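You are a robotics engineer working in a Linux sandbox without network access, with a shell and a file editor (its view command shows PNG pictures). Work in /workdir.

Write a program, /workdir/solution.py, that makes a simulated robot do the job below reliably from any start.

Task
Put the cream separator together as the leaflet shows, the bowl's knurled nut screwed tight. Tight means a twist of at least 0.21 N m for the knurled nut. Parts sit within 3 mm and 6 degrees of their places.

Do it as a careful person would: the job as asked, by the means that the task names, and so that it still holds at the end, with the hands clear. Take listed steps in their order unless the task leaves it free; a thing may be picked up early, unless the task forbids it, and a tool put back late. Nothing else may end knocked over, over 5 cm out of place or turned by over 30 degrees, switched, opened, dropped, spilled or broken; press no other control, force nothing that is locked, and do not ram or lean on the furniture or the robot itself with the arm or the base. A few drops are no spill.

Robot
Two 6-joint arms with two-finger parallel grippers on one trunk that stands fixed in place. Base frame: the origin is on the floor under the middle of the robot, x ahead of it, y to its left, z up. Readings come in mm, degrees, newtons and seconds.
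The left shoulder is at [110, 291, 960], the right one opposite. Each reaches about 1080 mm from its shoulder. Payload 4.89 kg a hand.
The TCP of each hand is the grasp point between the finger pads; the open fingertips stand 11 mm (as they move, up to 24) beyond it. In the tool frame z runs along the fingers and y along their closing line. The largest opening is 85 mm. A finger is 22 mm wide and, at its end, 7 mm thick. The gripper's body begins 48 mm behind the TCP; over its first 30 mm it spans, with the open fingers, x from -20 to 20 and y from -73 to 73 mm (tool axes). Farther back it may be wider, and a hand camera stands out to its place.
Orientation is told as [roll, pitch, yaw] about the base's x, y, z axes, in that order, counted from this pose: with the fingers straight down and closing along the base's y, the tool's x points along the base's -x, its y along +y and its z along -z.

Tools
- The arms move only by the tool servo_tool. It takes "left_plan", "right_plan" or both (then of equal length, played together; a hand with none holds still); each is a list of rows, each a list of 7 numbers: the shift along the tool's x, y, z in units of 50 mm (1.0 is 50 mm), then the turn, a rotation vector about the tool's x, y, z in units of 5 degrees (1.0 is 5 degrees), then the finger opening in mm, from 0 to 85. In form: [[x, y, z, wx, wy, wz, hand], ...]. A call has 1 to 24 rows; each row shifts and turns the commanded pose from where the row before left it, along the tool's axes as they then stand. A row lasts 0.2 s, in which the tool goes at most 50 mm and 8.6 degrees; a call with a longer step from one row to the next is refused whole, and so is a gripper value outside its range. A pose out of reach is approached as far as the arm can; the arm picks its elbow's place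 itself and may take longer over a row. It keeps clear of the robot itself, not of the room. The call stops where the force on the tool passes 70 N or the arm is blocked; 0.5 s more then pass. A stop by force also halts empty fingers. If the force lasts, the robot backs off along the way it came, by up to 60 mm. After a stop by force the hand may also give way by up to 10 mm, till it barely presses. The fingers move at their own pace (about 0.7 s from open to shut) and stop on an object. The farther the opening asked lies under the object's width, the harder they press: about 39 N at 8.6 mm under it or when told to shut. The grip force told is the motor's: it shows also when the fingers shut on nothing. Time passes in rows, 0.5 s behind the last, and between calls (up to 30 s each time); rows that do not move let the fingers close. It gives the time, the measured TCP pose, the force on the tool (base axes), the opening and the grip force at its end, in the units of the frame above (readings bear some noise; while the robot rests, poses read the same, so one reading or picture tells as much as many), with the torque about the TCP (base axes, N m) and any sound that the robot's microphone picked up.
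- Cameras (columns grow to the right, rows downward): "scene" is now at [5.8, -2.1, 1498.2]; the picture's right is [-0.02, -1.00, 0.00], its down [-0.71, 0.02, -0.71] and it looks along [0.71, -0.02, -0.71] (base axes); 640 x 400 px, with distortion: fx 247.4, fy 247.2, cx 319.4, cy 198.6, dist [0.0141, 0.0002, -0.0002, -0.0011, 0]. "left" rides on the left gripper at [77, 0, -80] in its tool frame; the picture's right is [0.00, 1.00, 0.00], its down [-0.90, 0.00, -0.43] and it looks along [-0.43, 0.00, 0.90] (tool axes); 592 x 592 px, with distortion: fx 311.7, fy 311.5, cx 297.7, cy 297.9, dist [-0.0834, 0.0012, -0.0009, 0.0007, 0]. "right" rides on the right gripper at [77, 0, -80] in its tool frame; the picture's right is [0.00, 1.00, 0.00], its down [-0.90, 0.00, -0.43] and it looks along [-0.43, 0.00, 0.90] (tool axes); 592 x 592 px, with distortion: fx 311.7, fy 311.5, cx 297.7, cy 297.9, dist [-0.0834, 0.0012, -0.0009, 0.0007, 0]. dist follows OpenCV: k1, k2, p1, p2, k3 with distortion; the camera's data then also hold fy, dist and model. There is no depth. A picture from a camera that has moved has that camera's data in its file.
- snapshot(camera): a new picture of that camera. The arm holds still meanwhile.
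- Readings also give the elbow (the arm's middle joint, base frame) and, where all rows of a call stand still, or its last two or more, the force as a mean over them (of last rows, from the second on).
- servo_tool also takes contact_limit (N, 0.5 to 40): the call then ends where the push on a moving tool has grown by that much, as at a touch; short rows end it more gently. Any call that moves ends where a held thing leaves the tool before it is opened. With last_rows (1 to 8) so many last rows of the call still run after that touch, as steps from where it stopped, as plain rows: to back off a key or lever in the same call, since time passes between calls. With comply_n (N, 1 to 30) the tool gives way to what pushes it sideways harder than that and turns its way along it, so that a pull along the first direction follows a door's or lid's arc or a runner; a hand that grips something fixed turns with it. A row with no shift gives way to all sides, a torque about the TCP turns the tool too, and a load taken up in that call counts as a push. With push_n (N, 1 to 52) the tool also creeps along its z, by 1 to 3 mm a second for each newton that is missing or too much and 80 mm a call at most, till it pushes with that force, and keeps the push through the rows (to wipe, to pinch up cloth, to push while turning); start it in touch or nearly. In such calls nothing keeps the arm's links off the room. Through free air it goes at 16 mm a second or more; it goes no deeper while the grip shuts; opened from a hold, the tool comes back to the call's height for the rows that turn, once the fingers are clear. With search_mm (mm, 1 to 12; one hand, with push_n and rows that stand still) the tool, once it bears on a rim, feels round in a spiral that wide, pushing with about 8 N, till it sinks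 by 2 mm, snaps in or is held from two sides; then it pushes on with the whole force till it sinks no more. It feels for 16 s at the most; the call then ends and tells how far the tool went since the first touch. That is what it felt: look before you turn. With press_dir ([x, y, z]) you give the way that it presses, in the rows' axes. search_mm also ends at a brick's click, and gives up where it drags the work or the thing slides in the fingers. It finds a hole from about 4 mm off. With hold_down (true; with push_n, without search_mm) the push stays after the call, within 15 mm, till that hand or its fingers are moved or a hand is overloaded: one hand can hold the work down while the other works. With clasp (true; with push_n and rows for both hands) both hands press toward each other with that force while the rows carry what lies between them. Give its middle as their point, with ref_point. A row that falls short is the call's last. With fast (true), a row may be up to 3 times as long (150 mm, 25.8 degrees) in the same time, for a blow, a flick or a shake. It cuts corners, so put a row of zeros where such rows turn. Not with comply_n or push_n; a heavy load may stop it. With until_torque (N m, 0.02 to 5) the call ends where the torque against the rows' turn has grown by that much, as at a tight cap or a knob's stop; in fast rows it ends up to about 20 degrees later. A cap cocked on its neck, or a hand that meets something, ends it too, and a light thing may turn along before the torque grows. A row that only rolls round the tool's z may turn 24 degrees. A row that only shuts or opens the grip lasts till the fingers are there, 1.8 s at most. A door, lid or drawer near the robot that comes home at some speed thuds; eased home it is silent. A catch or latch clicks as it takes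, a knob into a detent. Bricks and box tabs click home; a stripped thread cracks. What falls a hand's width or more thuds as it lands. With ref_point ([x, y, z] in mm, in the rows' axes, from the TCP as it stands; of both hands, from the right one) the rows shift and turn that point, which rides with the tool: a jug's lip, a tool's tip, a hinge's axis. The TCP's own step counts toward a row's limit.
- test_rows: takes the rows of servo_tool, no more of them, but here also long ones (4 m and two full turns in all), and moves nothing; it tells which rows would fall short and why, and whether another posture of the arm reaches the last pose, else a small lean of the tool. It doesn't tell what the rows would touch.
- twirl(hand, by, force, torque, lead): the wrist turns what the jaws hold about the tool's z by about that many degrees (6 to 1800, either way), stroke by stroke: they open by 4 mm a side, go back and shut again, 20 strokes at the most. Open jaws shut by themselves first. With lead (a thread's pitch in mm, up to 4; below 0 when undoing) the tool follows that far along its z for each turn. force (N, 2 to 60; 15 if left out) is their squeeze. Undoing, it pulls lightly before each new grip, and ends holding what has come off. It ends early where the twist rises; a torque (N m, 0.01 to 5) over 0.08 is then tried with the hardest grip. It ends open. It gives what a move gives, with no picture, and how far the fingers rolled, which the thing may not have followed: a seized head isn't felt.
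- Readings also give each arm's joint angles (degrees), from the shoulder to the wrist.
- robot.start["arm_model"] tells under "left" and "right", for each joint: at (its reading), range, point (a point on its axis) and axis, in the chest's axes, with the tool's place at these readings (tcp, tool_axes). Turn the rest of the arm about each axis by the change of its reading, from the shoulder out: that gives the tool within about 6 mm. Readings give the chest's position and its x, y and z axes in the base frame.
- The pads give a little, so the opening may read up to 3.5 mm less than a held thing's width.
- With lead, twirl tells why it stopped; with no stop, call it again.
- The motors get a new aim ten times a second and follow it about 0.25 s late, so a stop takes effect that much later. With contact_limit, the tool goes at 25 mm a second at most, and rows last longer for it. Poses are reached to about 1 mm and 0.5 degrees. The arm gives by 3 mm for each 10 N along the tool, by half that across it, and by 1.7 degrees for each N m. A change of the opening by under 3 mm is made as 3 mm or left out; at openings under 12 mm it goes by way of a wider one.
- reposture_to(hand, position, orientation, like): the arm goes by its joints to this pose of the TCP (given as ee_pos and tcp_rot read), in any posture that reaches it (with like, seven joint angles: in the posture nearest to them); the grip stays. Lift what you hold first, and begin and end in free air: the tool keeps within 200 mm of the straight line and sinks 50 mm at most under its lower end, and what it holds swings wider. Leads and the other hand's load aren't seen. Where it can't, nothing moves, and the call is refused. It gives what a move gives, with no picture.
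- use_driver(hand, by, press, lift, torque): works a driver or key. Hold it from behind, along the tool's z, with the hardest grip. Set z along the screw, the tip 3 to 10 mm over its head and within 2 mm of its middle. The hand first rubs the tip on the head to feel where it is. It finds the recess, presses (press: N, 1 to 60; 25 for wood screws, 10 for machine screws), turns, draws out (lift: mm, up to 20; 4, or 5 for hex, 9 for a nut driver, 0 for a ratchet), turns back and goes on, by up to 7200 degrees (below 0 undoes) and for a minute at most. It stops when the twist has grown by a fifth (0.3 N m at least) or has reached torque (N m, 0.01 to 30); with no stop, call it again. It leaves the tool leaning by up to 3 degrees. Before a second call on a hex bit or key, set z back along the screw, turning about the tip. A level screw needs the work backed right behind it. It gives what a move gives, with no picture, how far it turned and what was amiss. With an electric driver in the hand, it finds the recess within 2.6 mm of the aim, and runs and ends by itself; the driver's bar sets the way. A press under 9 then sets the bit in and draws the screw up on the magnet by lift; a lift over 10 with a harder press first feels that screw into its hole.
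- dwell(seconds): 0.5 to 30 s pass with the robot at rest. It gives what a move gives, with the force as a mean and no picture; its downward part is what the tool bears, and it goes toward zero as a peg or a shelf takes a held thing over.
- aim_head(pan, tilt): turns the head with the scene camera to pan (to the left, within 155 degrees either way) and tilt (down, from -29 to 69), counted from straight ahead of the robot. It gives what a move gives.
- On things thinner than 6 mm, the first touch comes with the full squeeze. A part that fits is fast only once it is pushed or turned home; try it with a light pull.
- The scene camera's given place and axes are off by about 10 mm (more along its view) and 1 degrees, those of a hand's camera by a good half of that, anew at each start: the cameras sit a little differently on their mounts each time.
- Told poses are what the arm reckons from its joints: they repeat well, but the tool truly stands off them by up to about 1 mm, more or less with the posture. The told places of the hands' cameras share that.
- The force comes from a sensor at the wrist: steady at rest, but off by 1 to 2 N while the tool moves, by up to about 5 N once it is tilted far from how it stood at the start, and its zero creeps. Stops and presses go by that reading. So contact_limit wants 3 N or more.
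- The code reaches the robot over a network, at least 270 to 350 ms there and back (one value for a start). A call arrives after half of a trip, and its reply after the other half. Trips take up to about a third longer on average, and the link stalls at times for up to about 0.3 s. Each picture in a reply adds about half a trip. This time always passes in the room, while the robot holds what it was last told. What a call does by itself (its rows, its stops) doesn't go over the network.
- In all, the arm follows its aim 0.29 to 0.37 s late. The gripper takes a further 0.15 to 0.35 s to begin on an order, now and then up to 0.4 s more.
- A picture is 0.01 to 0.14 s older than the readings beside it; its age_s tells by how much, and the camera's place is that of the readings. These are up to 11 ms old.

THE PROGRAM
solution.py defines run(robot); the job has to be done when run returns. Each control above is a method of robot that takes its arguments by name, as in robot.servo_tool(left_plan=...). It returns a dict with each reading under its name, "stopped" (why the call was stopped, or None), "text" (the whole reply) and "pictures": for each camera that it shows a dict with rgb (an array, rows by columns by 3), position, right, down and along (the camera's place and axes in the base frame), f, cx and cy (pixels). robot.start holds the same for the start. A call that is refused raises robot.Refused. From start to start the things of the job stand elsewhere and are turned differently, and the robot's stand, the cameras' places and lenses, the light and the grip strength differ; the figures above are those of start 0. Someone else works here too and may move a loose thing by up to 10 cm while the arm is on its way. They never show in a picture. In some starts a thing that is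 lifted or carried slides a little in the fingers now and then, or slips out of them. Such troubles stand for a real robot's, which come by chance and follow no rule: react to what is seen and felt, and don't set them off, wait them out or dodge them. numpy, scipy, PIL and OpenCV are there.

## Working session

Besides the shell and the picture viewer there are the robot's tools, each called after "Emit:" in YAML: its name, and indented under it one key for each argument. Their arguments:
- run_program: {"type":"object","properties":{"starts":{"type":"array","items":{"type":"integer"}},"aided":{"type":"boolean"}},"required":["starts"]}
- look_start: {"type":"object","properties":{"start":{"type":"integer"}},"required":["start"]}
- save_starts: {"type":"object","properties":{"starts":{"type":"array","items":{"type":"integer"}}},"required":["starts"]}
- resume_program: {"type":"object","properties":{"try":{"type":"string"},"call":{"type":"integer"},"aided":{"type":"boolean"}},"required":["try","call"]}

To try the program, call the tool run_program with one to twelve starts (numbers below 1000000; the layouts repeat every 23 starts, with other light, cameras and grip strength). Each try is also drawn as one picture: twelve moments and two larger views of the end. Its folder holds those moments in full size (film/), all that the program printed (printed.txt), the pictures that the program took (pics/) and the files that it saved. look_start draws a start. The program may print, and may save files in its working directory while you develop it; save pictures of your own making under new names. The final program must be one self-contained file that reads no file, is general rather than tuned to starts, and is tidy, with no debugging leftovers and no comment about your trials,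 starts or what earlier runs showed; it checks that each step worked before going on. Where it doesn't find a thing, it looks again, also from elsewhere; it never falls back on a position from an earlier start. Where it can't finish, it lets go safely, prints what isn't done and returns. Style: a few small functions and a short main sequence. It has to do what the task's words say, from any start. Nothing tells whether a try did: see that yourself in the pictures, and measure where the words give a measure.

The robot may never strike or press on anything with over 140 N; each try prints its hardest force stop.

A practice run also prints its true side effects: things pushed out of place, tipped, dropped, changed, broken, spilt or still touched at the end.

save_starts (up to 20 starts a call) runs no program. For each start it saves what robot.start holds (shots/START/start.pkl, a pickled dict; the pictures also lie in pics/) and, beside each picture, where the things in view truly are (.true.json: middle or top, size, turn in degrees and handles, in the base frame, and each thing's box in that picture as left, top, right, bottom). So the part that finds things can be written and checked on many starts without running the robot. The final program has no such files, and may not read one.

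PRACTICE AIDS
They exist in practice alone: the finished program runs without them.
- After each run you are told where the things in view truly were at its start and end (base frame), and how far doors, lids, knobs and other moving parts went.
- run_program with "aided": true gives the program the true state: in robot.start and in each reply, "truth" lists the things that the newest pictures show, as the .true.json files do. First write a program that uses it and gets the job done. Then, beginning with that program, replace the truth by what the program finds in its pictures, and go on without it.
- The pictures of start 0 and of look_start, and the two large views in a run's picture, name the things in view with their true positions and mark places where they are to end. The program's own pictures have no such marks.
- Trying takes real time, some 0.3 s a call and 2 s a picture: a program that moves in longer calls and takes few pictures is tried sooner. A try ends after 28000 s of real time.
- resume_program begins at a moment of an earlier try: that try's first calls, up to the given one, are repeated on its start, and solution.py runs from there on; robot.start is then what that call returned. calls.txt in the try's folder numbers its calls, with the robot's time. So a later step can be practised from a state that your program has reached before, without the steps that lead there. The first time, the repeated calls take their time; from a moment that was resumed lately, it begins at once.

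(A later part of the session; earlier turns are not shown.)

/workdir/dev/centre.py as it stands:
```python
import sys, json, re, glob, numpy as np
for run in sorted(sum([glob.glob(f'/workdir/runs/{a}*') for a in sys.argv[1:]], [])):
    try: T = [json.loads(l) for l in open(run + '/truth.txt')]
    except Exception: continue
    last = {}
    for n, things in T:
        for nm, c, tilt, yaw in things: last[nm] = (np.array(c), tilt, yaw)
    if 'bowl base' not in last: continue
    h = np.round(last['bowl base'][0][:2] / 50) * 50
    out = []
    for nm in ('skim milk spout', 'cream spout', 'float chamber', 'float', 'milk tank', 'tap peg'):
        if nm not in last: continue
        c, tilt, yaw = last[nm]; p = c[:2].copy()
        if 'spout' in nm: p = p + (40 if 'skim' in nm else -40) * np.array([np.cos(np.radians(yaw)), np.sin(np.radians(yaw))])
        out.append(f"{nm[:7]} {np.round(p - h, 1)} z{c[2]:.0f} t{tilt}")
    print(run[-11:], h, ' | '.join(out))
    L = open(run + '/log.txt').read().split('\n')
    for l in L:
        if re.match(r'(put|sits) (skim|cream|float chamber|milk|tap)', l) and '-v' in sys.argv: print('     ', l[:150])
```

Emit:
run_program:
  starts: [1,2,3,5,6,7,9,13,15,17,19,21]
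  aided: true

```text
start 1: the program ran to its end; ended at 2531 s after 810 calls; force stops 0; side effects: none; picture: runs/027_start1/film.png
truly, at the start (base frame, mm): bowl base middle [702.0, 619.0, 781.0], turned -9.0 degrees; rubber seal middle [808.0, 358.0, 766.0], turned -92.0 degrees; cone disc middle [635.0, 279.0, 771.0], turned -92.0 degrees; cone disc middle [638.0, 364.0, 771.0], turned -92.0 degrees; cone disc middle [641.0, 449.0, 771.0], turned -92.0 degrees; cone disc middle [720.0, 276.0, 771.0], turned -92.0 degrees; cone disc middle [723.0, 361.0, 771.0], turned -92.0 degrees; cone disc middle [726.0, 446.0, 771.0], turned -92.0 degrees; necked top disc middle [805.0, 273.0, 778.0], turned -92.0 degrees; bowl hood middle [817.0, 624.0, 768.0], turned -49.0 degrees; skim milk spout middle [680.0, -79.0, 777.0], turned -69.0 degrees; cream spout middle [991.0, -115.0, 765.0], turned -3.0 degrees; float chamber middle [635.0, -322.0, 763.0], turned -139.0 degrees; float middle [1015.0, 16.0, 756.0], turned 162.0 degrees; milk tank middle [870.0, -352.0, 791.0], turned 106.0 degrees; tap peg middle [655.0, 518.0, 747.0], turned -115.0 degrees
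truly, at the end (base frame, mm): bowl base middle [702.0, 619.0, 781.0], turned -9.0 degrees; rubber seal middle [883.0, 324.0, 766.0], turned -102.0 degrees; cone disc middle [699.0, 277.0, 771.0], turned -103.0 degrees; cone disc middle [717.0, 358.0, 771.0], turned -102.0 degrees; cone disc middle [735.0, 442.0, 771.0], turned -102.0 degrees; cone disc middle [782.0, 259.0, 771.0], turned -103.0 degrees; cone disc middle [800.0, 342.0, 771.0], turned -102.0 degrees; cone disc middle [818.0, 424.0, 771.0], turned -102.0 degrees; necked top disc middle [865.0, 241.0, 778.0], turned -103.0 degrees; bowl hood middle [817.0, 624.0, 768.0], turned -49.0 degrees; skim milk spout middle [750.0, 141.0, 854.0], turned -88.0 degrees; cream spout middle [751.0, 66.0, 897.0], turned -90.0 degrees; float chamber middle [753.0, 103.0, 943.0], turned -113.0 degrees; milk tank middle [755.0, 97.0, 1005.0], turned 174.0 degrees; tap peg middle [723.0, 382.0, 756.0], turned -102.0 degrees; knurled nut middle [959.0, 99.0, 746.0], turned -44.0 degrees
Mishap: the hand lost its load or did not get through
Mishap: the hand lost its load or did not get through
Mishap: the hand lost its load or did not get through
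Mishap: the hand lost its load or did not get through
Mishap: there is no way to take the tap peg
Mishap: the tap peg is not to be found
Mishap: the tap peg is not to be found
Mishap: the tap peg is not to be found
Mishap: the tap peg is not to be found
Mishap: the tap peg is not to be found
Mishap: the tap peg is not to be found
Mishap: the tap peg is not to be found
Mishap: the tap peg is not to be found
Mishap: the tap peg is not to be found
FAILED tap peg
The separator is put together.

start 2: the program ran to its end; ended at 1255 s after 462 calls; force stops 0; side effects: none; picture: runs/027_start2/film.png
truly, at the start (base frame, mm): bowl base middle [695.0, 500.0, 781.0], turned 25.0 degrees; rubber seal middle [914.0, 243.0, 766.0], turned -87.0 degrees; cone disc middle [748.0, 150.0, 771.0], turned -87.0 degrees; cone disc middle [744.0, 235.0, 771.0], turned -87.0 degrees; cone disc middle [740.0, 319.0, 771.0], turned -87.0 degrees; cone disc middle [833.0, 154.0, 771.0], turned -87.0 degrees; cone disc middle [829.0, 239.0, 771.0], turned -87.0 degrees; cone disc middle [825.0, 323.0, 771.0], turned -87.0 degrees; necked top disc middle [918.0, 158.0, 778.0], turned -87.0 degrees; bowl hood middle [902.0, 488.0, 768.0], turned -129.0 degrees; skim milk spout middle [642.0, -224.0, 777.0], turned -73.0 degrees; cream spout middle [903.0, -239.0, 765.0], turned 170.0 degrees; float chamber middle [759.0, -468.0, 763.0], turned 80.0 degrees; float middle [879.0, -90.0, 756.0], turned -96.0 degrees; milk tank middle [973.0, -536.0, 791.0], turned 22.0 degrees; tap peg middle [622.0, 442.0, 747.0], turned -96.0 degrees
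truly, at the end (base frame, mm): bowl base middle [695.0, 500.0, 781.0], turned 25.0 degrees; rubber seal middle [914.0, 243.0, 766.0], turned -87.0 degrees; cone disc middle [748.0, 150.0, 771.0], turned -87.0 degrees; cone disc middle [744.0, 235.0, 771.0], turned -87.0 degrees; cone disc middle [740.0, 319.0, 771.0], turned -87.0 degrees; cone disc middle [833.0, 154.0, 771.0], turned -87.0 degrees; cone disc middle [829.0, 239.0, 771.0], turned -87.0 degrees; cone disc middle [825.0, 324.0, 771.0], turned -87.0 degrees; necked top disc middle [918.0, 158.0, 778.0], turned -87.0 degrees; bowl hood middle [902.0, 488.0, 768.0], turned -129.0 degrees; skim milk spout middle [750.0, -8.0, 854.0], turned -91.0 degrees; cream spout middle [749.0, -87.0, 898.0], turned -90.0 degrees; float chamber middle [750.0, -49.0, 939.0], turned 85.0 degrees; milk tank middle [750.0, -49.0, 1002.0], turned 79.0 degrees; tap peg middle [750.0, -49.0, 1027.0], turned -90.0 degrees; knurled nut middle [809.0, 65.0, 746.0], turned 167.0 degrees
Mishap: the hand lost its load or did not get through
Mishap: the hand lost its load or did not get through
Mishap: the hand lost its load or did not get through
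Mishap: the float is not to be found
Mishap: the float is not to be found
Mishap: the hand lost its load or did not get through
Mishap: the hand lost its load or did not get through
The separator is put together.

start 3: the program ran to its end; ended at 1393 s after 348 calls; force stops 0; side effects: none; picture: runs/027_start3/film.png
truly, at the start (base frame, mm): bowl base middle [754.0, 482.0, 781.0], turned 123.0 degrees; rubber seal middle [866.0, 248.0, 766.0], turned -86.0 degrees; cone disc middle [702.0, 152.0, 771.0], turned -86.0 degrees; cone disc middle [697.0, 237.0, 771.0], turned -86.0 degrees; cone disc middle [691.0, 322.0, 771.0], turned -86.0 degrees; cone disc middle [787.0, 158.0, 771.0], turned -86.0 degrees; cone disc middle [781.0, 243.0, 771.0], turned -86.0 degrees; cone disc middle [776.0, 328.0, 771.0], turned -86.0 degrees; necked top disc middle [872.0, 163.0, 778.0], turned -86.0 degrees; bowl hood middle [953.0, 454.0, 768.0], turned 93.0 degrees; skim milk spout middle [778.0, -230.0, 777.0], turned -134.0 degrees; cream spout middle [1112.0, -263.0, 765.0], turned 0.0 degrees; float chamber middle [751.0, -508.0, 763.0], turned 169.0 degrees; float middle [958.0, 81.0, 756.0], turned -82.0 degrees; milk tank middle [994.0, -556.0, 791.0], turned -81.0 degrees; tap peg middle [946.0, 277.0, 747.0], turned 25.0 degrees
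truly, at the end (base frame, mm): bowl base middle [754.0, 482.0, 781.0], turned 123.0 degrees; rubber seal middle [866.0, 248.0, 766.0], turned -86.0 degrees; cone disc middle [702.0, 152.0, 771.0], turned -86.0 degrees; cone disc middle [697.0, 237.0, 771.0], turned -86.0 degrees; cone disc middle [691.0, 322.0, 771.0], turned -86.0 degrees; cone disc middle [787.0, 158.0, 771.0], turned -86.0 degrees; cone disc middle [781.0, 243.0, 771.0], turned -86.0 degrees; cone disc middle [776.0, 328.0, 771.0], turned -86.0 degrees; necked top disc middle [872.0, 163.0, 778.0], turned -86.0 degrees; bowl hood middle [953.0, 454.0, 768.0], turned 93.0 degrees; skim milk spout middle [799.0, -285.0, 777.0], turned 171.0 degrees; cream spout middle [1120.0, -259.0, 765.0], turned -4.0 degrees; float chamber middle [751.0, -508.0, 763.0], turned 169.0 degrees; float middle [958.0, 81.0, 756.0], turned -82.0 degrees; milk tank middle [1003.0, -571.0, 791.0], turned -88.0 degrees; tap peg middle [866.0, 483.0, 747.0], turned -31.0 degrees
Mishap: the hand lost its load or did not get through
Mishap: the skim milk spout does not go in
Mishap: the skim milk spout does not go in
Stopped, as trying again did not help. Not done: fit the skim milk spout, fit the cream spout, fit the float chamber, fit the float, fit the milk tank, fit the tap peg

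start 5: the program ran to its end; ended at 1581 s after 481 calls; force stops 0; side effects: none; picture: runs/027_start5/film.png
truly, at the start (base frame, mm): bowl base middle [792.0, 430.0, 781.0], turned 87.0 degrees; rubber seal middle [829.0, 206.0, 766.0], turned -87.0 degrees; cone disc middle [663.0, 113.0, 771.0], turned -87.0 degrees; cone disc middle [659.0, 198.0, 771.0], turned -87.0 degrees; cone disc middle [655.0, 282.0, 771.0], turned -87.0 degrees; cone disc middle [748.0, 117.0, 771.0], turned -87.0 degrees; cone disc middle [744.0, 202.0, 771.0], turned -87.0 degrees; cone disc middle [740.0, 287.0, 771.0], turned -87.0 degrees; necked top disc middle [833.0, 121.0, 778.0], turned -87.0 degrees; bowl hood middle [670.0, 422.0, 768.0], turned 83.0 degrees; skim milk spout middle [670.0, -293.0, 777.0], turned 89.0 degrees; cream spout middle [912.0, -281.0, 765.0], turned 54.0 degrees; float chamber middle [760.0, -486.0, 763.0], turned 83.0 degrees; float middle [956.0, -93.0, 756.0], turned 26.0 degrees; milk tank middle [971.0, -536.0, 791.0], turned -156.0 degrees; tap peg middle [888.0, 40.0, 747.0], turned -45.0 degrees
truly, at the end (base frame, mm): bowl base middle [792.0, 430.0, 781.0], turned 87.0 degrees; rubber seal middle [829.0, 206.0, 766.0], turned -87.0 degrees; cone disc middle [663.0, 113.0, 771.0], turned -87.0 degrees; cone disc middle [659.0, 198.0, 771.0], turned -87.0 degrees; cone disc middle [655.0, 282.0, 771.0], turned -87.0 degrees; cone disc middle [748.0, 117.0, 771.0], turned -87.0 degrees; cone disc middle [744.0, 202.0, 771.0], turned -87.0 degrees; cone disc middle [740.0, 287.0, 771.0], turned -87.0 degrees; necked top disc middle [833.0, 121.0, 778.0], turned -87.0 degrees; bowl hood middle [670.0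, 422.0, 768.0], turned 83.0 degrees; skim milk spout middle [751.0, -10.0, 854.0], turned -91.0 degrees; cream spout middle [778.0, -290.0, 765.0], turned 14.0 degrees; float chamber middle [760.0, -486.0, 763.0], turned 83.0 degrees; float middle [956.0, -93.0, 756.0], turned 26.0 degrees; milk tank middle [971.0, -536.0, 791.0], turned -156.0 degrees; tap peg middle [924.0, -177.0, 747.0], turned -60.0 degrees
Mishap: the hand lost its load or did not get through
Mishap: the cream spout is not to be found
Mishap: the cream spout is not to be found
Mishap: the cream spout is not to be found
Mishap: the cream spout is not to be found
Mishap: the cream spout is not to be found
Mishap: the cream spout is not to be found
Mishap: the cream spout is not to be found
Mishap: the cream spout is not to be found
Mishap: the cream spout is not to be found
Stopped, as trying again did not help. Not done: fit the cream spout, fit the float chamber, fit the float, fit the milk tank, fit the tap peg

start 6: the program ran to its end; ended at 3058 s after 1219 calls; force stops 0; side effects: sep float on the floor; sep tap on the floor; picture: runs/027_start6/film.png
truly, at the start (base frame, mm): bowl base middle [707.0, 531.0, 781.0], turned -3.0 degrees; rubber seal middle [858.0, 230.0, 766.0], turned -92.0 degrees; cone disc middle [686.0, 150.0, 771.0], turned -92.0 degrees; cone disc middle [689.0, 235.0, 771.0], turned -92.0 degrees; cone disc middle [691.0, 320.0, 771.0], turned -92.0 degrees; cone disc middle [771.0, 147.0, 771.0], turned -92.0 degrees; cone disc middle [773.0, 232.0, 771.0], turned -92.0 degrees; cone disc middle [776.0, 317.0, 771.0], turned -92.0 degrees; necked top disc middle [856.0, 145.0, 778.0], turned -92.0 degrees; bowl hood middle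 [956.0, 472.0, 768.0], turned -173.0 degrees; skim milk spout middle [661.0, -235.0, 777.0], turned 94.0 degrees; cream spout middle [854.0, -268.0, 765.0], turned -106.0 degrees; float chamber middle [684.0, -526.0, 763.0], turned 77.0 degrees; float middle [637.0, 26.0, 756.0], turned -152.0 degrees; milk tank middle [875.0, -497.0, 791.0], turned 179.0 degrees; tap peg middle [625.0, 336.0, 750.0], turned 17.0 degrees
truly, at the end (base frame, mm): bowl base middle [707.0, 531.0, 781.0], turned -3.0 degrees; rubber seal middle [858.0, 230.0, 766.0], turned -92.0 degrees; cone disc middle [686.0, 150.0, 771.0], turned -92.0 degrees; cone disc middle [689.0, 235.0, 771.0], turned -92.0 degrees; cone disc middle [691.0, 320.0, 771.0], turned -92.0 degrees; cone disc middle [771.0, 147.0, 771.0], turned -92.0 degrees; cone disc middle [773.0, 232.0, 771.0], turned -92.0 degrees; cone disc middle [776.0, 317.0, 771.0], turned -92.0 degrees; necked top disc middle [856.0, 145.0, 778.0], turned -92.0 degrees; bowl hood middle [956.0, 472.0, 768.0], turned -173.0 degrees; skim milk spout middle [751.0, 42.0, 854.0], turned -91.0 degrees; cream spout middle [748.0, -35.0, 898.0], turned -90.0 degrees; float chamber middle [753.0, 0.0, 942.0], turned 42.0 degrees; milk tank middle [758.0, -5.0, 1005.0], turned -78.0 degrees; tap peg middle [-16.0, 339.0, 7.0], turned -37.0 degrees; knurled nut middle [929.0, -43.0, 746.0], turned 102.0 degrees
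Mishap: the hand lost its load or did not get through
Mishap: the hand lost its load or did not get through
Mishap: the cream spout is not seen in the hand
Mishap: the float chamber did not come up
Mishap: the hand lost its load or did not get through
Mishap: the hand lost its load or did not get through
Mishap: the float is not to be found
Mishap: the float is not to be found
Mishap: the float is not to be found
Mishap: the float is not to be found
Mishap: the float is not to be found
Mishap: the float is not to be found
Mishap: the float is not to be found
Mishap: the float is not to be found
Mishap: the float is not to be found
Mishap: the float is not to be found
Mishap: the float is not to be found
FAILED float
Mishap: the hand lost its load or did not get through
Mishap: the hand lost its load or did not get through
Mishap: the tap peg is not to be found
Mishap: the tap peg is not to be found
Mishap: the tap peg is not to be found
Mishap: the tap peg is not to be found
Mishap: the tap peg is not to be found
Mishap: the tap peg is not to be found
Mishap: the tap peg is not to be found
Mishap: the tap peg is not to be found
Mishap: the tap peg is not to be found
Mishap: the tap peg is not to be found
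Mishap: the tap peg is not to be found
FAILED tap peg
The separator is put together.

start 7: the program ran to its end; ended at 3460 s after 1052 calls; force stops 0; side effects: none; picture: runs/027_start7/film.png
truly, at the start (base frame, mm): bowl base middle [807.0, 556.0, 781.0], turned 12.0 degrees; rubber seal middle [866.0, 325.0, 766.0], turned -91.0 degrees; cone disc middle [695.0, 241.0, 771.0], turned -91.0 degrees; cone disc middle [696.0, 326.0, 771.0], turned -91.0 degrees; cone disc middle [697.0, 411.0, 771.0], turned -91.0 degrees; cone disc middle [780.0, 240.0, 771.0], turned -91.0 degrees; cone disc middle [781.0, 325.0, 771.0], turned -91.0 degrees; cone disc middle [782.0, 410.0, 771.0], turned -91.0 degrees; necked top disc middle [865.0, 240.0, 778.0], turned -91.0 degrees; bowl hood middle [976.0, 524.0, 768.0], turned 146.0 degrees; skim milk spout middle [717.0, -224.0, 777.0], turned 86.0 degrees; cream spout middle [880.0, -171.0, 765.0], turned -99.0 degrees; float chamber middle [840.0, -463.0, 763.0], turned -134.0 degrees; float middle [719.0, 153.0, 756.0], turned 99.0 degrees; milk tank middle [1095.0, -342.0, 791.0], turned -96.0 degrees; tap peg middle [985.0, 228.0, 747.0], turned 9.0 degrees
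truly, at the end (base frame, mm): 
Mishap: the hand lost its load or did not get through
Mishap: the bowl base is not to be found
Mishap: the hand lost its load or did not get through
Mishap: the hand lost its load or did not get through
Mishap: the cone disc is not to be found
Mishap: the cone disc is not to be found
Mishap: the cone disc is not to be found
Mishap: the cone disc is not to be found
Mishap: the cone disc is not to be found
Mishap: the cone disc is not to be found
Mishap: the cone disc is not to be found
Mishap: the cone disc is not to be found
Mishap: the cone disc is not to be found
Mishap: the cone disc did not come up
Mishap: the cone disc is not to be found
FAILED cone disc
Mishap: the hand lost its load or did not get through
The separator is put together.

start 9: the program ran to its end; ended at 525 s after 200 calls; force stops 0; side effects: none; picture: runs/027_start9/film.png
truly, at the start (base frame, mm): bowl base middle [659.0, 473.0, 781.0], turned 37.0 degrees; rubber seal middle [821.0, 250.0, 766.0], turned -93.0 degrees; cone disc middle [647.0, 174.0, 771.0], turned -93.0 degrees; cone disc middle [651.0, 259.0, 771.0], turned -93.0 degrees; cone disc middle [655.0, 343.0, 771.0], turned -93.0 degrees; cone disc middle [731.0, 169.0, 771.0], turned -93.0 degrees; cone disc middle [736.0, 254.0, 771.0], turned -93.0 degrees; cone disc middle [740.0, 339.0, 771.0], turned -93.0 degrees; necked top disc middle [816.0, 165.0, 778.0], turned -93.0 degrees; bowl hood middle [822.0, 557.0, 768.0], turned 55.0 degrees; skim milk spout middle [662.0, -232.0, 777.0], turned 87.0 degrees; cream spout middle [936.0, -135.0, 765.0], turned -104.0 degrees; float chamber middle [678.0, -499.0, 763.0], turned 173.0 degrees; float middle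 [606.0, 72.0, 756.0], turned 146.0 degrees; milk tank middle [893.0, -464.0, 791.0], turned -84.0 degrees; tap peg middle [924.0, 332.0, 747.0], turned -14.0 degrees
truly, at the end (base frame, mm): bowl base middle [659.0, 473.0, 781.0], turned 37.0 degrees; rubber seal middle [821.0, 250.0, 766.0], turned -93.0 degrees; cone disc middle [647.0, 174.0, 771.0], turned -93.0 degrees; cone disc middle [651.0, 259.0, 771.0], turned -93.0 degrees; cone disc middle [655.0, 343.0, 771.0], turned -93.0 degrees; cone disc middle [731.0, 169.0, 771.0], turned -93.0 degrees; cone disc middle [736.0, 254.0, 771.0], turned -93.0 degrees; cone disc middle [740.0, 339.0, 771.0], turned -93.0 degrees; necked top disc middle [816.0, 165.0, 778.0], turned -93.0 degrees; bowl hood middle [822.0, 557.0, 768.0], turned 55.0 degrees; skim milk spout middle [751.0, 39.0, 854.0], turned -90.0 degrees; cream spout middle [751.0, -41.0, 898.0], turned -89.0 degrees; float chamber middle [750.0, -1.0, 939.0], turned -146.0 degrees; milk tank middle [751.0, 0.0, 1002.0], turned -43.0 degrees; tap peg middle [751.0, 0.0, 1027.0], turned 90.0 degrees; knurled nut middle [938.0, 140.0, 746.0], turned 82.0 degrees
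The separator is put together.

start 13: the program ran to its end; ended at 1715 s after 467 calls; force stops 0; side effects: none; picture: runs/027_start13/film.png
truly, at the start (base frame, mm): bowl base middle [693.0, 525.0, 781.0], turned -24.0 degrees; rubber seal middle [815.0, 285.0, 766.0], turned -84.0 degrees; cone disc middle [654.0, 184.0, 771.0], turned -84.0 degrees; cone disc middle [646.0, 268.0, 771.0], turned -84.0 degrees; cone disc middle [638.0, 353.0, 771.0], turned -84.0 degrees; cone disc middle [739.0, 192.0, 771.0], turned -84.0 degrees; cone disc middle [731.0, 276.0, 771.0], turned -84.0 degrees; cone disc middle [723.0, 361.0, 771.0], turned -84.0 degrees; necked top disc middle [824.0, 200.0, 778.0], turned -84.0 degrees; bowl hood middle [831.0, 500.0, 768.0], turned 134.0 degrees; skim milk spout middle [675.0, -186.0, 777.0], turned 82.0 degrees; cream spout middle [925.0, -106.0, 765.0], turned 17.0 degrees; float chamber middle [663.0, -412.0, 763.0], turned -41.0 degrees; float middle [917.0, 47.0, 756.0], turned -106.0 degrees; milk tank middle [904.0, -456.0, 791.0], turned -60.0 degrees; tap peg middle [975.0, 190.0, 747.0], turned -145.0 degrees
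truly, at the end (base frame, mm): bowl base middle [693.0, 525.0, 781.0], turned -24.0 degrees; rubber seal middle [815.0, 285.0, 766.0], turned -84.0 degrees; cone disc middle [654.0, 184.0, 771.0], turned -84.0 degrees; cone disc middle [646.0, 268.0, 771.0], turned -84.0 degrees; cone disc middle [638.0, 353.0, 771.0], turned -84.0 degrees; cone disc middle [739.0, 192.0, 771.0], turned -84.0 degrees; cone disc middle [731.0, 276.0, 771.0], turned -84.0 degrees; cone disc middle [723.0, 361.0, 771.0], turned -84.0 degrees; necked top disc middle [824.0, 200.0, 778.0], turned -84.0 degrees; bowl hood middle [831.0, 500.0, 768.0], turned 134.0 degrees; skim milk spout middle [749.0, 87.0, 854.0], turned -89.0 degrees; cream spout middle [808.0, -234.0, 765.0], turned -41.0 degrees; float chamber middle [663.0, -412.0, 763.0], turned -41.0 degrees; float middle [917.0, 47.0, 756.0], turned -106.0 degrees; milk tank middle [904.0, -456.0, 791.0], turned -60.0 degrees; tap peg middle [975.0, 190.0, 747.0], turned -145.0 degrees
Mishap: the hand lost its load or did not get through
Mishap: the cream spout is not to be found
Mishap: the fingers met something on the way to the cream spout
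Mishap: the cream spout is not seen in the hand
Mishap: the cream spout is not to be found
Mishap: the cream spout is not to be found
Mishap: the cream spout is not to be found
Mishap: the cream spout is not to be found
Stopped, as trying again did not help. Not done: fit the cream spout, fit the float chamber, fit the float, fit the milk tank, fit the tap peg

start 15: the program ran to its end; ended at 2665 s after 1126 calls; force stops 0; side effects: none; picture: runs/027_start15/film.png
truly, at the start (base frame, mm): bowl base middle [833.0, 539.0, 781.0], turned 32.0 degrees; rubber seal middle [810.0, 312.0, 766.0], turned -85.0 degrees; cone disc middle [648.0, 212.0, 771.0], turned -85.0 degrees; cone disc middle [640.0, 297.0, 771.0], turned -85.0 degrees; cone disc middle [633.0, 381.0, 771.0], turned -85.0 degrees; cone disc middle [733.0, 220.0, 771.0], turned -85.0 degrees; cone disc middle [725.0, 304.0, 771.0], turned -85.0 degrees; cone disc middle [717.0, 389.0, 771.0], turned -85.0 degrees; necked top disc middle [818.0, 227.0, 778.0], turned -85.0 degrees; bowl hood middle [911.0, 319.0, 768.0], turned 0.0 degrees; skim milk spout middle [675.0, -190.0, 777.0], turned 90.0 degrees; cream spout middle [899.0, -195.0, 765.0], turned -105.0 degrees; float chamber middle [647.0, -460.0, 763.0], turned 88.0 degrees; float middle [924.0, 26.0, 756.0], turned -135.0 degrees; milk tank middle [850.0, -450.0, 791.0], turned -157.0 degrees; tap peg middle [817.0, 149.0, 749.0], turned -110.0 degrees
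truly, at the end (base frame, mm): bowl base middle [750.0, 50.0, 874.0], turned -11.0 degrees; rubber seal middle [748.0, 49.0, 845.0], turned 112.0 degrees; cone disc middle [640.0, 297.0, 771.0], turned -85.0 degrees; cone disc middle [633.0, 381.0, 771.0], turned -85.0 degrees; cone disc middle [725.0, 304.0, 771.0], turned -85.0 degrees; cone disc middle [717.0, 389.0, 771.0], turned -85.0 degrees; bowl hood middle [749.0, 49.0, 875.0], turned -67.0 degrees; skim milk spout middle [675.0, -190.0, 777.0], turned 90.0 degrees; cream spout middle [899.0, -195.0, 765.0], turned -105.0 degrees; float chamber middle [647.0, -460.0, 763.0], turned 88.0 degrees; float middle [924.0, 26.0, 756.0], turned -135.0 degrees; milk tank middle [850.0, -450.0, 791.0], turned -157.0 degrees; tap peg middle [817.0, 149.0, 749.0], turned -110.0 degrees; knurled nut middle [749.0, 49.0, 910.0], turned -161.0 degrees
Mishap: the hand lost its load or did not get through
Mishap: the hand lost its load or did not get through
Mishap: the hand lost its load or did not get through
Mishap: the hand lost its load or did not get through
Mishap: the hand lost its load or did not get through
Mishap: the knurled nut does not sit right
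Mishap: there is no way to take the knurled nut
Mishap: the nut does not come tight
Mishap: the nut does not come tight
Mishap: the nut does not come tight
Mishap: the nut does not come tight
Mishap: the nut does not come tight
Mishap: the nut does not come tight
Mishap: the nut does not come tight
Mishap: the nut does not come tight
Mishap: the nut does not come tight
Mishap: the nut does not come tight
Mishap: the nut does not come tight
Mishap: the nut does not come tight
Stopped, as trying again did not help. Not done: tighten the nut

start 17: the program ran to its end; ended at 2404 s after 841 calls; force stops 0; side effects: pressed on summer trail table with the arm or base; picture: runs/027_start17/film.png
truly, at the start (base frame, mm): bowl base middle [694.0, 582.0, 781.0], turned 153.0 degrees; rubber seal middle [857.0, 363.0, 766.0], turned -85.0 degrees; cone disc middle [694.0, 264.0, 771.0], turned -85.0 degrees; cone disc middle [687.0, 349.0, 771.0], turned -85.0 degrees; cone disc middle [680.0, 433.0, 771.0], turned -85.0 degrees; cone disc middle [779.0, 271.0, 771.0], turned -85.0 degrees; cone disc middle [772.0, 356.0, 771.0], turned -85.0 degrees; cone disc middle [765.0, 440.0, 771.0], turned -85.0 degrees; necked top disc middle [864.0, 278.0, 778.0], turned -85.0 degrees; bowl hood middle [798.0, 583.0, 768.0], turned 104.0 degrees; skim milk spout middle [742.0, -180.0, 777.0], turned 68.0 degrees; cream spout middle [1038.0, -51.0, 765.0], turned 16.0 degrees; float chamber middle [758.0, -432.0, 763.0], turned -118.0 degrees; float middle [967.0, 272.0, 756.0], turned 107.0 degrees; milk tank middle [1022.0, -302.0, 791.0], turned 78.0 degrees; tap peg middle [905.0, 469.0, 750.0], turned 0.0 degrees
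truly, at the end (base frame, mm): bowl base middle [800.0, 50.0, 874.0], turned -34.0 degrees; rubber seal middle [800.0, 50.0, 845.0], turned -105.0 degrees; cone disc middle [694.0, 264.0, 771.0], turned -85.0 degrees; cone disc middle [687.0, 349.0, 771.0], turned -85.0 degrees; cone disc middle [680.0, 433.0, 771.0], turned -85.0 degrees; cone disc middle [922.0, -519.0, 749.0], turned -136.0 degrees; cone disc middle [772.0, 356.0, 771.0], turned -85.0 degrees; cone disc middle [765.0, 441.0, 771.0], turned -85.0 degrees; bowl hood middle [800.0, 50.0, 875.0], turned 35.0 degrees; skim milk spout middle [742.0, -180.0, 777.0], turned 68.0 degrees; cream spout middle [1008.0, -14.0, 765.0], turned 23.0 degrees; float chamber middle [758.0, -432.0, 763.0], turned -118.0 degrees; float middle [967.0, 272.0, 756.0], turned 107.0 degrees; milk tank middle [1022.0, -302.0, 791.0], turned 78.0 degrees; tap peg middle [905.0, 469.0, 750.0], turned 0.0 degrees; knurled nut middle [800.0, 50.0, 910.0], turned 13.0 degrees
Mishap: the hand lost its load or did not get through
Mishap: the hand lost its load or did not get through
Mishap: the hand lost its load or did not get through
Mishap: the hand lost its load or met something on its way down
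Mishap: the hand lost its load or met something on its way down
Mishap: the hand lost its load or met something on its way down
Mishap: the hand lost its load or met something on its way down
Mishap: the hand lost its load or met something on its way down
Mishap: the hand lost its load or met something on its way down
Mishap: the hand lost its load or met something on its way down
Mishap: the hand lost its load or met something on its way down
Mishap: the hand lost its load or met something on its way down
FAILED cone disc
Mishap: the hand lost its load or met something on its way down
Mishap: the hand lost its load or met something on its way down
Mishap: the hand lost its load or met something on its way down
Mishap: the hand lost its load or met something on its way down
Mishap: the hand lost its load or met something on its way down
Mishap: the hand lost its load or met something on its way down
Mishap: the hand lost its load or met something on its way down
Mishap: the hand lost its load or met something on its way down
Mishap: the hand lost its load or met something on its way down
Mishap: the hand lost its load or met something on its way down
Mishap: the hand lost its load or met something on its way down
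Mishap: the hand lost its load or met something on its way down
FAILED cone disc
Mishap: the hand lost its load or did not get through
Mishap: the hand lost its load or did not get through
Mishap: there is no way to take the knurled nut
The separator is put together.

start 19: the program ran to its end; ended at 1091 s after 283 calls; force stops 0; side effects: none; picture: runs/027_start19/film.png
truly, at the start (base frame, mm): bowl base middle [662.0, 490.0, 781.0], turned -93.0 degrees; rubber seal middle [802.0, 245.0, 766.0], turned -88.0 degrees; cone disc middle [636.0, 153.0, 771.0], turned -88.0 degrees; cone disc middle [632.0, 238.0, 771.0], turned -88.0 degrees; cone disc middle [629.0, 323.0, 771.0], turned -88.0 degrees; cone disc middle [721.0, 156.0, 771.0], turned -88.0 degrees; cone disc middle [717.0, 241.0, 771.0], turned -88.0 degrees; cone disc middle [714.0, 326.0, 771.0], turned -88.0 degrees; necked top disc middle [806.0, 160.0, 778.0], turned -88.0 degrees; bowl hood middle [855.0, 520.0, 768.0], turned -166.0 degrees; skim milk spout middle [661.0, -237.0, 777.0], turned 94.0 degrees; cream spout middle [848.0, -208.0, 765.0], turned -88.0 degrees; float chamber middle [682.0, -470.0, 763.0], turned 102.0 degrees; float middle [968.0, -208.0, 756.0], turned -127.0 degrees; milk tank middle [940.0, -522.0, 791.0], turned 101.0 degrees; tap peg middle [655.0, 554.0, 747.0], turned 146.0 degrees
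truly, at the end (base frame, mm): bowl base middle [662.0, 490.0, 781.0], turned -93.0 degrees; rubber seal middle [802.0, 245.0, 766.0], turned -88.0 degrees; cone disc middle [636.0, 153.0, 771.0], turned -88.0 degrees; cone disc middle [632.0, 238.0, 771.0], turned -88.0 degrees; cone disc middle [629.0, 323.0, 771.0], turned -88.0 degrees; cone disc middle [721.0, 156.0, 771.0], turned -88.0 degrees; cone disc middle [717.0, 241.0, 771.0], turned -88.0 degrees; cone disc middle [714.0, 326.0, 771.0], turned -88.0 degrees; necked top disc middle [806.0, 160.0, 778.0], turned -88.0 degrees; bowl hood middle [855.0, 520.0, 768.0], turned -166.0 degrees; skim milk spout middle [750.0, 40.0, 854.0], turned -90.0 degrees; cream spout middle [1091.0, -42.0, 787.0], turned -33.0 degrees; float chamber middle [682.0, -470.0, 763.0], turned 102.0 degrees; float middle [968.0, -208.0, 756.0], turned -127.0 degrees; milk tank middle [940.0, -522.0, 791.0], turned 101.0 degrees; tap peg middle [761.0, 489.0, 747.0], turned 0.0 degrees
Mishap: the cream spout did not come up
Mishap: the hand lost its load or did not get through
Mishap: there is no way to take the cream spout
Mishap: there is no way to take the cream spout
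Mishap: there is no way to take the cream spout
Mishap: there is no way to take the cream spout
Mishap: there is no way to take the cream spout
Mishap: there is no way to take the cream spout
Stopped, as trying again did not help. Not done: fit the cream spout, fit the float chamber, fit the float, fit the milk tank, fit the tap peg

start 21: the program ran to its end; ended at 804 s after 299 calls; force stops 0; side effects: none; picture: runs/027_start21/film.png
truly, at the start (base frame, mm): bowl base middle [722.0, 474.0, 781.0], turned 13.0 degrees; rubber seal middle [862.0, 249.0, 766.0], turned -88.0 degrees; cone disc middle [696.0, 157.0, 771.0], turned -88.0 degrees; cone disc middle [692.0, 241.0, 771.0], turned -88.0 degrees; cone disc middle [689.0, 326.0, 771.0], turned -88.0 degrees; cone disc middle [781.0, 160.0, 771.0], turned -88.0 degrees; cone disc middle [777.0, 245.0, 771.0], turned -88.0 degrees; cone disc middle [773.0, 330.0, 771.0], turned -88.0 degrees; necked top disc middle [866.0, 164.0, 778.0], turned -88.0 degrees; bowl hood middle [913.0, 541.0, 768.0], turned 0.0 degrees; skim milk spout middle [747.0, -209.0, 777.0], turned -107.0 degrees; cream spout middle [1043.0, -166.0, 765.0], turned 92.0 degrees; float chamber middle [721.0, -436.0, 763.0], turned -11.0 degrees; float middle [931.0, 69.0, 756.0], turned 94.0 degrees; milk tank middle [963.0, -471.0, 791.0], turned -75.0 degrees; tap peg middle [988.0, 221.0, 747.0], turned -21.0 degrees
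truly, at the end (base frame, mm): bowl base middle [722.0, 474.0, 781.0], turned 13.0 degrees; rubber seal middle [862.0, 249.0, 766.0], turned -88.0 degrees; cone disc middle [696.0, 157.0, 771.0], turned -88.0 degrees; cone disc middle [692.0, 241.0, 771.0], turned -88.0 degrees; cone disc middle [689.0, 326.0, 771.0], turned -88.0 degrees; cone disc middle [781.0, 161.0, 772.0], turned -71.0 degrees; cone disc middle [777.0, 245.0, 771.0], turned -88.0 degrees; cone disc middle [773.0, 330.0, 771.0], turned -88.0 degrees; necked top disc middle [866.0, 164.0, 778.0], turned -88.0 degrees; bowl hood middle [913.0, 541.0, 768.0], turned 0.0 degrees; skim milk spout middle [800.0, 37.0, 854.0], turned -92.0 degrees; cream spout middle [800.0, -42.0, 898.0], turned -90.0 degrees; float chamber middle [800.0, -2.0, 939.0], turned 21.0 degrees; milk tank middle [800.0, -1.0, 1002.0], turned -47.0 degrees; tap peg middle [800.0, -1.0, 1027.0], turned 91.0 degrees; knurled nut middle [963.0, 343.0, 746.0], turned -39.0 degrees
Mishap: the hand lost its load or did not get through
Mishap: the hand lost its load or did not get through
The separator is put together.
```

```bash
cd /workdir && cp solution_026.py solution.py && cp -r src src_027 && python3 dev/drops.py 027 2>&1 | cut -c1-220 | head -120
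```

```text
1 46  skim milk spout [706 -69 911] -> [[763.0, -109.0, 777.0], 0] | FAILED  14 8
1 155  float [1000   20  877] -> [[1003.0, 20.0, 756.0], 0] | FAILED  13 4
1 196  milk tank [797  -59 994 ] -> [[782.0, -71.0, 791.0], 0] | FAILED  12 2
1 280  tap peg [654 362 852] -> [[636.0, 396.0, 756.0], 90] | FAILED  11 0
13 72  cream spout [865 -70 935] -> [[917.0, -132.0, 787.0], 90] | END 8 2
15 64  rubber seal [760   97 937 ] -> [[754.0, 219.0, 769.0], 148] | install 1 1
15 134  cone disc [690 143 930] -> [[701.0, 207.0, 773.0], 36] | install 1 1
15 182  necked top disc [800 182 842 ] -> [[750.0, 49.0, 942.0], 1] | install 1 1
15 231  bowl hood [783  83 964] -> [[955.0, 188.0, 768.0], 0] | install 1 1
15 274  knurled nut [880  94 837 ] -> None | install 3 2
17 45  bowl base [789 108 916] -> [[955.0, 146.0, 762.0], 110] | install 1 2
17 112  rubber seal [846 312 823] -> [[857.0, 358.0, 798.0], 4] | install 1 1
17 152  cone disc [784 224 858] -> [[841.0, -280.0, 749.0], 180] | FAILED  10 11
17 701  necked top disc [823 131  938 ] -> [[859.0, 206.0, 756.0], 0] | install 1 1
17 765  cream spout [ 962 -120  887] -> [[1008.0, -14.0, 765.0], 0] | install 2 1
19 86 REAL cream spout [879, -219, 829] -> [[851.0, -207.0, 795.0], 0] | END 8 1
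19 106  cream spout [771 -34 936] -> [[1078.0, -50.0, 787.0], 90] | END 7 0
2 75  cream spout [ 836 -140  936] -> [[872.0, -224.0, 765.0], 0] | END 7 12
2 138  float chamber [ 755 -312  885] -> [[758.0, -360.0, 763.0], 0] | END 6 10
2 188  float [813 -18  999] -> [[819.0, 42.0, 754.0], 132] | END 5 7
2 347  milk tank [ 802 -163  995] -> [[831.0, -226.0, 791.0], 0] | END 2 3
2 421  tap peg [633 334  841] -> [[633.0, 397.0, 747.0], 89] | END 1 1
21 193  milk tank [ 881 -221  951 ] -> [[848.0, -189.0, 791.0], 0] | END 2 3
21 257  tap peg [804 166 959] -> [[1105.0, 47.0, 747.0], 89] | END 1 1
3 64  skim milk spout [789 -87 934] -> [[958.0, -391.0, 777.0], 180] | END 3 4
5 93  cream spout [ 751 -102  936] -> [[778.0, -290.0, 765.0], 180] | END 10 2
6 61  skim milk spout [ 663 -172  848] -> [[642.0, -241.0, 777.0], 0] | FAILED  17 8
6 109  cream spout [771 -43 936] -> [[741.0, -131.0, 787.0], 90] | FAILED  16 6
6 204 REAL float chamber [721, -229, 980] -> [[737.0, -200.0, 763.0], 0] | FAILED  13 2
6 247  float [701  10 999] -> [[-1062.0, 206.0, 14.0], 132] | FAILED  12 0
6 563  milk tank [ 782 -127  994] -> [[775.0, -168.0, 791.0], 0] | FAILED  13 2
6 730  tap peg [ 741   48 1132] -> [[-16.0, 339.0, 7.0], 89] | FAILED  12 0
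7 45  bowl base [802 224 917] -> [[877.0, 162.0, 762.0], 110] | install 2 3
7 231  cone disc [788 160 904] -> [[780.0, 241.0, 773.0], 34] | install 1 1
7 276  cone disc [777  90 950] -> [[178.0, 69.0, 55.0], 180] | FAILED  12 1
7 972  bowl hood [956 472 833] -> [[970.0, 541.0, 768.0], 0] | install 1 1
```

```bash
cd /workdir && cmp solution.py solution_026.py && echo same; for s in 1 2 6 9 21; do echo "--- $s"; grep -E "^(put|sits|TIPPED|hold tap|plan tap)" runs/027_start$s/log.txt | tail -8 | cut -c1-150; done; python3 dev/centre.py 027
```

```text
same
--- 1
put milk tank [749.68 100.51 963.69] over seat 12.7 short -4 [ 0.7  0.3 -0.9]
put milk tank [751.76  99.58 958.  ] over seat 6.5 short -4 [ 0.4 -0.2 -0.5]
put milk tank [749.39  97.89 948.81] over seat -3.1 short -4 [-0.5 -2.5  1.5]
sits milk tank [-1.19  0.93  5.47] [ 1.34  0.37 -0.09] 0.33 0.85 0.93
sits milk tank [1.19 1.69 3.13] [ 1.74 -0.44  0.29] 0.37 0.98 0.91
sits milk tank [1.08 1.85 2.98] [ 2.01 -0.52  0.63] 0.37 0.92 0.9
plan tap peg left 89 154.9669425913225 [ 0. 35. -0.] -> 0.08731482086162146 [ -0.   -54.41   0.  ] [751.12 102.74 967.  ] 0 cost 23 37.4
hold tap peg [ 0.62  0.12 -0.67] [0.33 0.68 0.16] 0.98 0.78 0.9
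--- 2
plan tap peg left 89 173.69190162321775 [ 0. 35. -0.] -> -0.29894842255649934 [  0.   -54.41  -0.  ] [750.54 -49.91 967.  ] 0 cost 25 37.4
hold tap peg [-0.03 -0.04 -0.54] [ 0.07  0.65 -0.03] 1.0 0.68 0.9
plan tap peg left 89 154.0297804201564 [ 0. 35. -0.] -> -0.2989435635174402 [ -0.   -54.41  -0.  ] [750.54 -49.91 967.  ] 0 cost 54 37.4
hold tap peg [0.01 0.19 0.01] [0.19 0.4  0.11] 0.93 0.75 0.9
hold tap peg [-0.29 -0.59  0.12] [-0.2   0.33 -0.06] 0.98 0.65 0.9
put tap peg [749.98 -49.03 966.88] over seat -0.1 short -4 [1.5 1.4 2.4]
sits tap peg [-0.06  1.16 -0.37] [-0.07  0.36 -0.09] 0.69 0.57 1.0
sits tap peg [ 0.2   1.39 -0.13] [ 0.19 -0.19 -0.35] 0.69 0.57 1.0
--- 6
sits cream spout [-0.34 -0.21  0.51] [-0.15 -0.18  0.02] 0.86 1.0 0.91
put float chamber [748.94  -0.23 916.11] over seat 0.1 short -4 [ 0.8  0.2 -0.6]
sits float chamber [ 0.14  0.16 -0.03] [-0.17  0.07 -0.01] 0.92 1.0 1.0
put milk tank [748.87  -0.29 962.3 ] over seat 11.4 short -4 [ 0.2  0.2 -2. ]
put milk tank [749.12  -0.95 952.11] over seat -1.8 short -4 [ 0.6  0.4 -0.6]
sits milk tank [-1.8   1.52  2.81] [1.24 0.69 0.09] 0.4 1.0 0.94
plan tap peg left 89 0.3907352841378997 [ 0. 35. -0.] -> -0.0910525180232824 [  0.   -54.41   0.  ] [747.38   0.9  967.  ] 0 cost 14 37.4
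hold tap peg [-0.07  0.24 -0.16] [-0.05  0.25 -0.16] 0.95 0.75 0.92
--- 9
put milk tank [751.26   0.09 950.49] over seat -0.4 short -4 [ 0.2  0.  -1.2]
sits milk tank [0.08 0.02 0.12] [-0.12 -0.04 -0.26] 0.93 1.0 0.92
plan tap peg left 89 -103.80850233108056 [-0. 35. -0.] -> -0.023943034931306784 [  0.   -54.41   0.  ] [750.96  -0.43 967.  ] 0 cost 20 37.4
hold tap peg [ 0.21  0.43 -0.58] [-0.83  0.2  -0.08] 0.97 0.6 0.92
hold tap peg [0.18 0.01 0.1 ] [ 0.02  0.14 -0.  ] 0.97 0.62 0.92
put tap peg [751.53  -0.01 967.15] over seat 0.0 short -4 [-0.5  1.6  2. ]
sits tap peg [-0.12  0.48  0.2 ] [0.25 0.13 0.75] 0.72 0.6 1.0
sits tap peg [-0.28  0.36  0.2 ] [ 0.13 -0.15 -0.25] 0.62 0.61 1.0
--- 21
plan tap peg left 89 -150.0 [ 0. 35.  0.] -> 0.1759693633317525 [  0.   -54.41   0.  ] [799.88  -0.32 967.  ] 0 cost 24 37.4
hold tap peg [ 0.56 -0.36 -0.22] [-0.2   0.3  -0.25] 0.97 0.62 0.92
plan tap peg left 89 137.85869348714328 [-0. 50. -0.] -> 0.17596650012387016 [ -0.   -39.41  -0.  ] [799.88  -0.32 967.  ] 0 cost 45 37.4
hold tap peg [ 0.89  0.48 -1.07] [-0.09 -0.4   0.25] 0.83 0.65 0.92
hold tap peg [ 0.01  0.47 -0.  ] [ 0.32  0.15 -0.08] 0.89 0.7 0.92
put tap peg [799.39  -0.49 966.27] over seat -0.7 short -4 [1.6 0.4 2.1]
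sits tap peg [ 0.01  0.3  -0.56] [0.37 0.07 1.21] 0.68 0.57 1.0
sits tap peg [ 1.22  0.2  -0.21] [ 0.22 -0.75  0.69] 0.74 0.61 1.0
/027_start1 [700. 600.] skim mi [  51.4 -499. ] z854 t0 | cream s [  51. -494.] z897 t6 | float c [  53. -497.] z943 t6 | float [  55. -496.] z946 t6 | milk ta [  55. -503.] z1005 t6 | tap peg [  23. -218.] z756 t90
027_start13 [700. 500.] skim mi [  49.7 -453. ] z854 t0 | cream s [  77.8 -707.8] z765 t180 | float c [ -37. -912.] z763 t0 | float [ 217. -453.] z756 t0 | milk ta [ 204. -956.] z791 t0 | tap peg [ 275. -310.] z747 t89
027_start15 [750.  50.] skim mi [ -75. -200.] z777 t0 | cream s [ 159.4 -206.4] z765 t0 | float c [-103. -510.] z763 t0 | float [174. -24.] z756 t0 | milk ta [ 100. -500.] z791 t0 | tap peg [67. 99.] z749 t86
027_start17 [800.  50.] skim mi [ -43.  -192.9] z777 t0 | cream s [171.2 -79.6] z765 t0 | float c [ -42. -482.] z763 t0 | float [167. 222.] z756 t0 | milk ta [ 222. -352.] z791 t0 | tap peg [105. 419.] z750 t86
027_start19 [650. 500.] skim mi [ 100. -500.] z854 t0 | cream s [ 407.5 -520.2] z787 t90 | float c [  32. -970.] z763 t0 | float [ 318. -708.] z756 t0 | milk ta [  290. -1022.] z791 t0 | tap peg [111. -11.] z747 t89
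/027_start2 [700. 500.] skim mi [  49.3 -548. ] z854 t0 | cream s [  49. -547.] z898 t0 | float c [  50. -549.] z939 t0 | float [  49. -549.] z943 t0 | milk ta [  50. -549.] z1002 t0 | tap peg [  50. -549.] z1027 t0
027_start21 [700. 450.] skim mi [  98.6 -453. ] z854 t0 | cream s [ 100. -452.] z898 t0 | float c [ 100. -452.] z939 t0 | float [  98. -450.] z943 t0 | milk ta [ 100. -451.] z1002 t0 | tap peg [ 100. -451.] z1027 t0
/027_start3 [750. 500.] skim mi [   9.5 -778.7] z777 t180 | cream s [ 330.1 -756.2] z765 t0 | float c [ 1.000e+00 -1.008e+03] z763 t0 | float [ 208. -419.] z756 t0 | milk ta [  253. -1071.] z791 t0 | tap peg [116. -17.] z747 t89
/027_start5 [800. 450.] skim mi [ -49.7 -500. ] z854 t0 | cream s [ -60.8 -749.7] z765 t180 | float c [ -40. -936.] z763 t0 | float [ 156. -543.] z756 t0 | milk ta [ 171. -986.] z791 t0 | tap peg [ 124. -627.] z747 t89
/027_start6 [700. 550.] skim mi [  50.3 -548. ] z854 t0 | cream s [  48. -545.] z898 t7 | float c [  53. -550.] z942 t7 | float [-1762.  -344.] z14 t132 | milk ta [  58. -555.] z1005 t7 | tap peg [-716. -211.] z7 t89
/027_start7 [800.  50.] skim mi [ -80.2 -234.1] z777 t0 | cream s [  86.3 -181.5] z765 t0 | float c [  40. -513.] z763 t0 | float [-88. 103.] z756 t0 | milk ta [ 295. -392.] z791 t0 | tap peg [185. 178.] z747 t89
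/027_start9 [650. 450.] skim mi [ 101. -451.] z854 t0 | cream s [ 100.3 -451. ] z898 t0 | float c [ 100. -451.] z939 t0 | float [ 100. -450.] z943 t0 | milk ta [ 101. -450.] z1002 t0 | tap peg [ 101. -450.] z1027 t0
```

```bash
cd /workdir; ls; wc -l src/*.py; ls runs | tail -30; diff <(cat solution.py) solution_026.py && echo same
```

```text
__pycache__
build.sh
dev
pics
res.sh
runs
shots
solution.py
solution_026.py
src
src_021
src_022
src_025
src_026
src_027
start0
tab.py
  237 src/10_motion.py
  157 src/20_shapes.py
  363 src/30_vision.py
  377 src/40_bench.py
  307 src/50_hands.py
  335 src/60_work.py
  194 src/90_main.py
 1970 total
025_start27
025_start28
025_start29
025_start30
025_start31
025_start32
025_start33
025_start34
026_start35
026_start36
026_start37
026_start38
026_start39
026_start40
026_start41
026_start42
026_start43
026_start44
027_start1
027_start13
027_start15
027_start17
027_start19
027_start2
027_start21
027_start3
027_start5
027_start6
027_start7
027_start9
same
```

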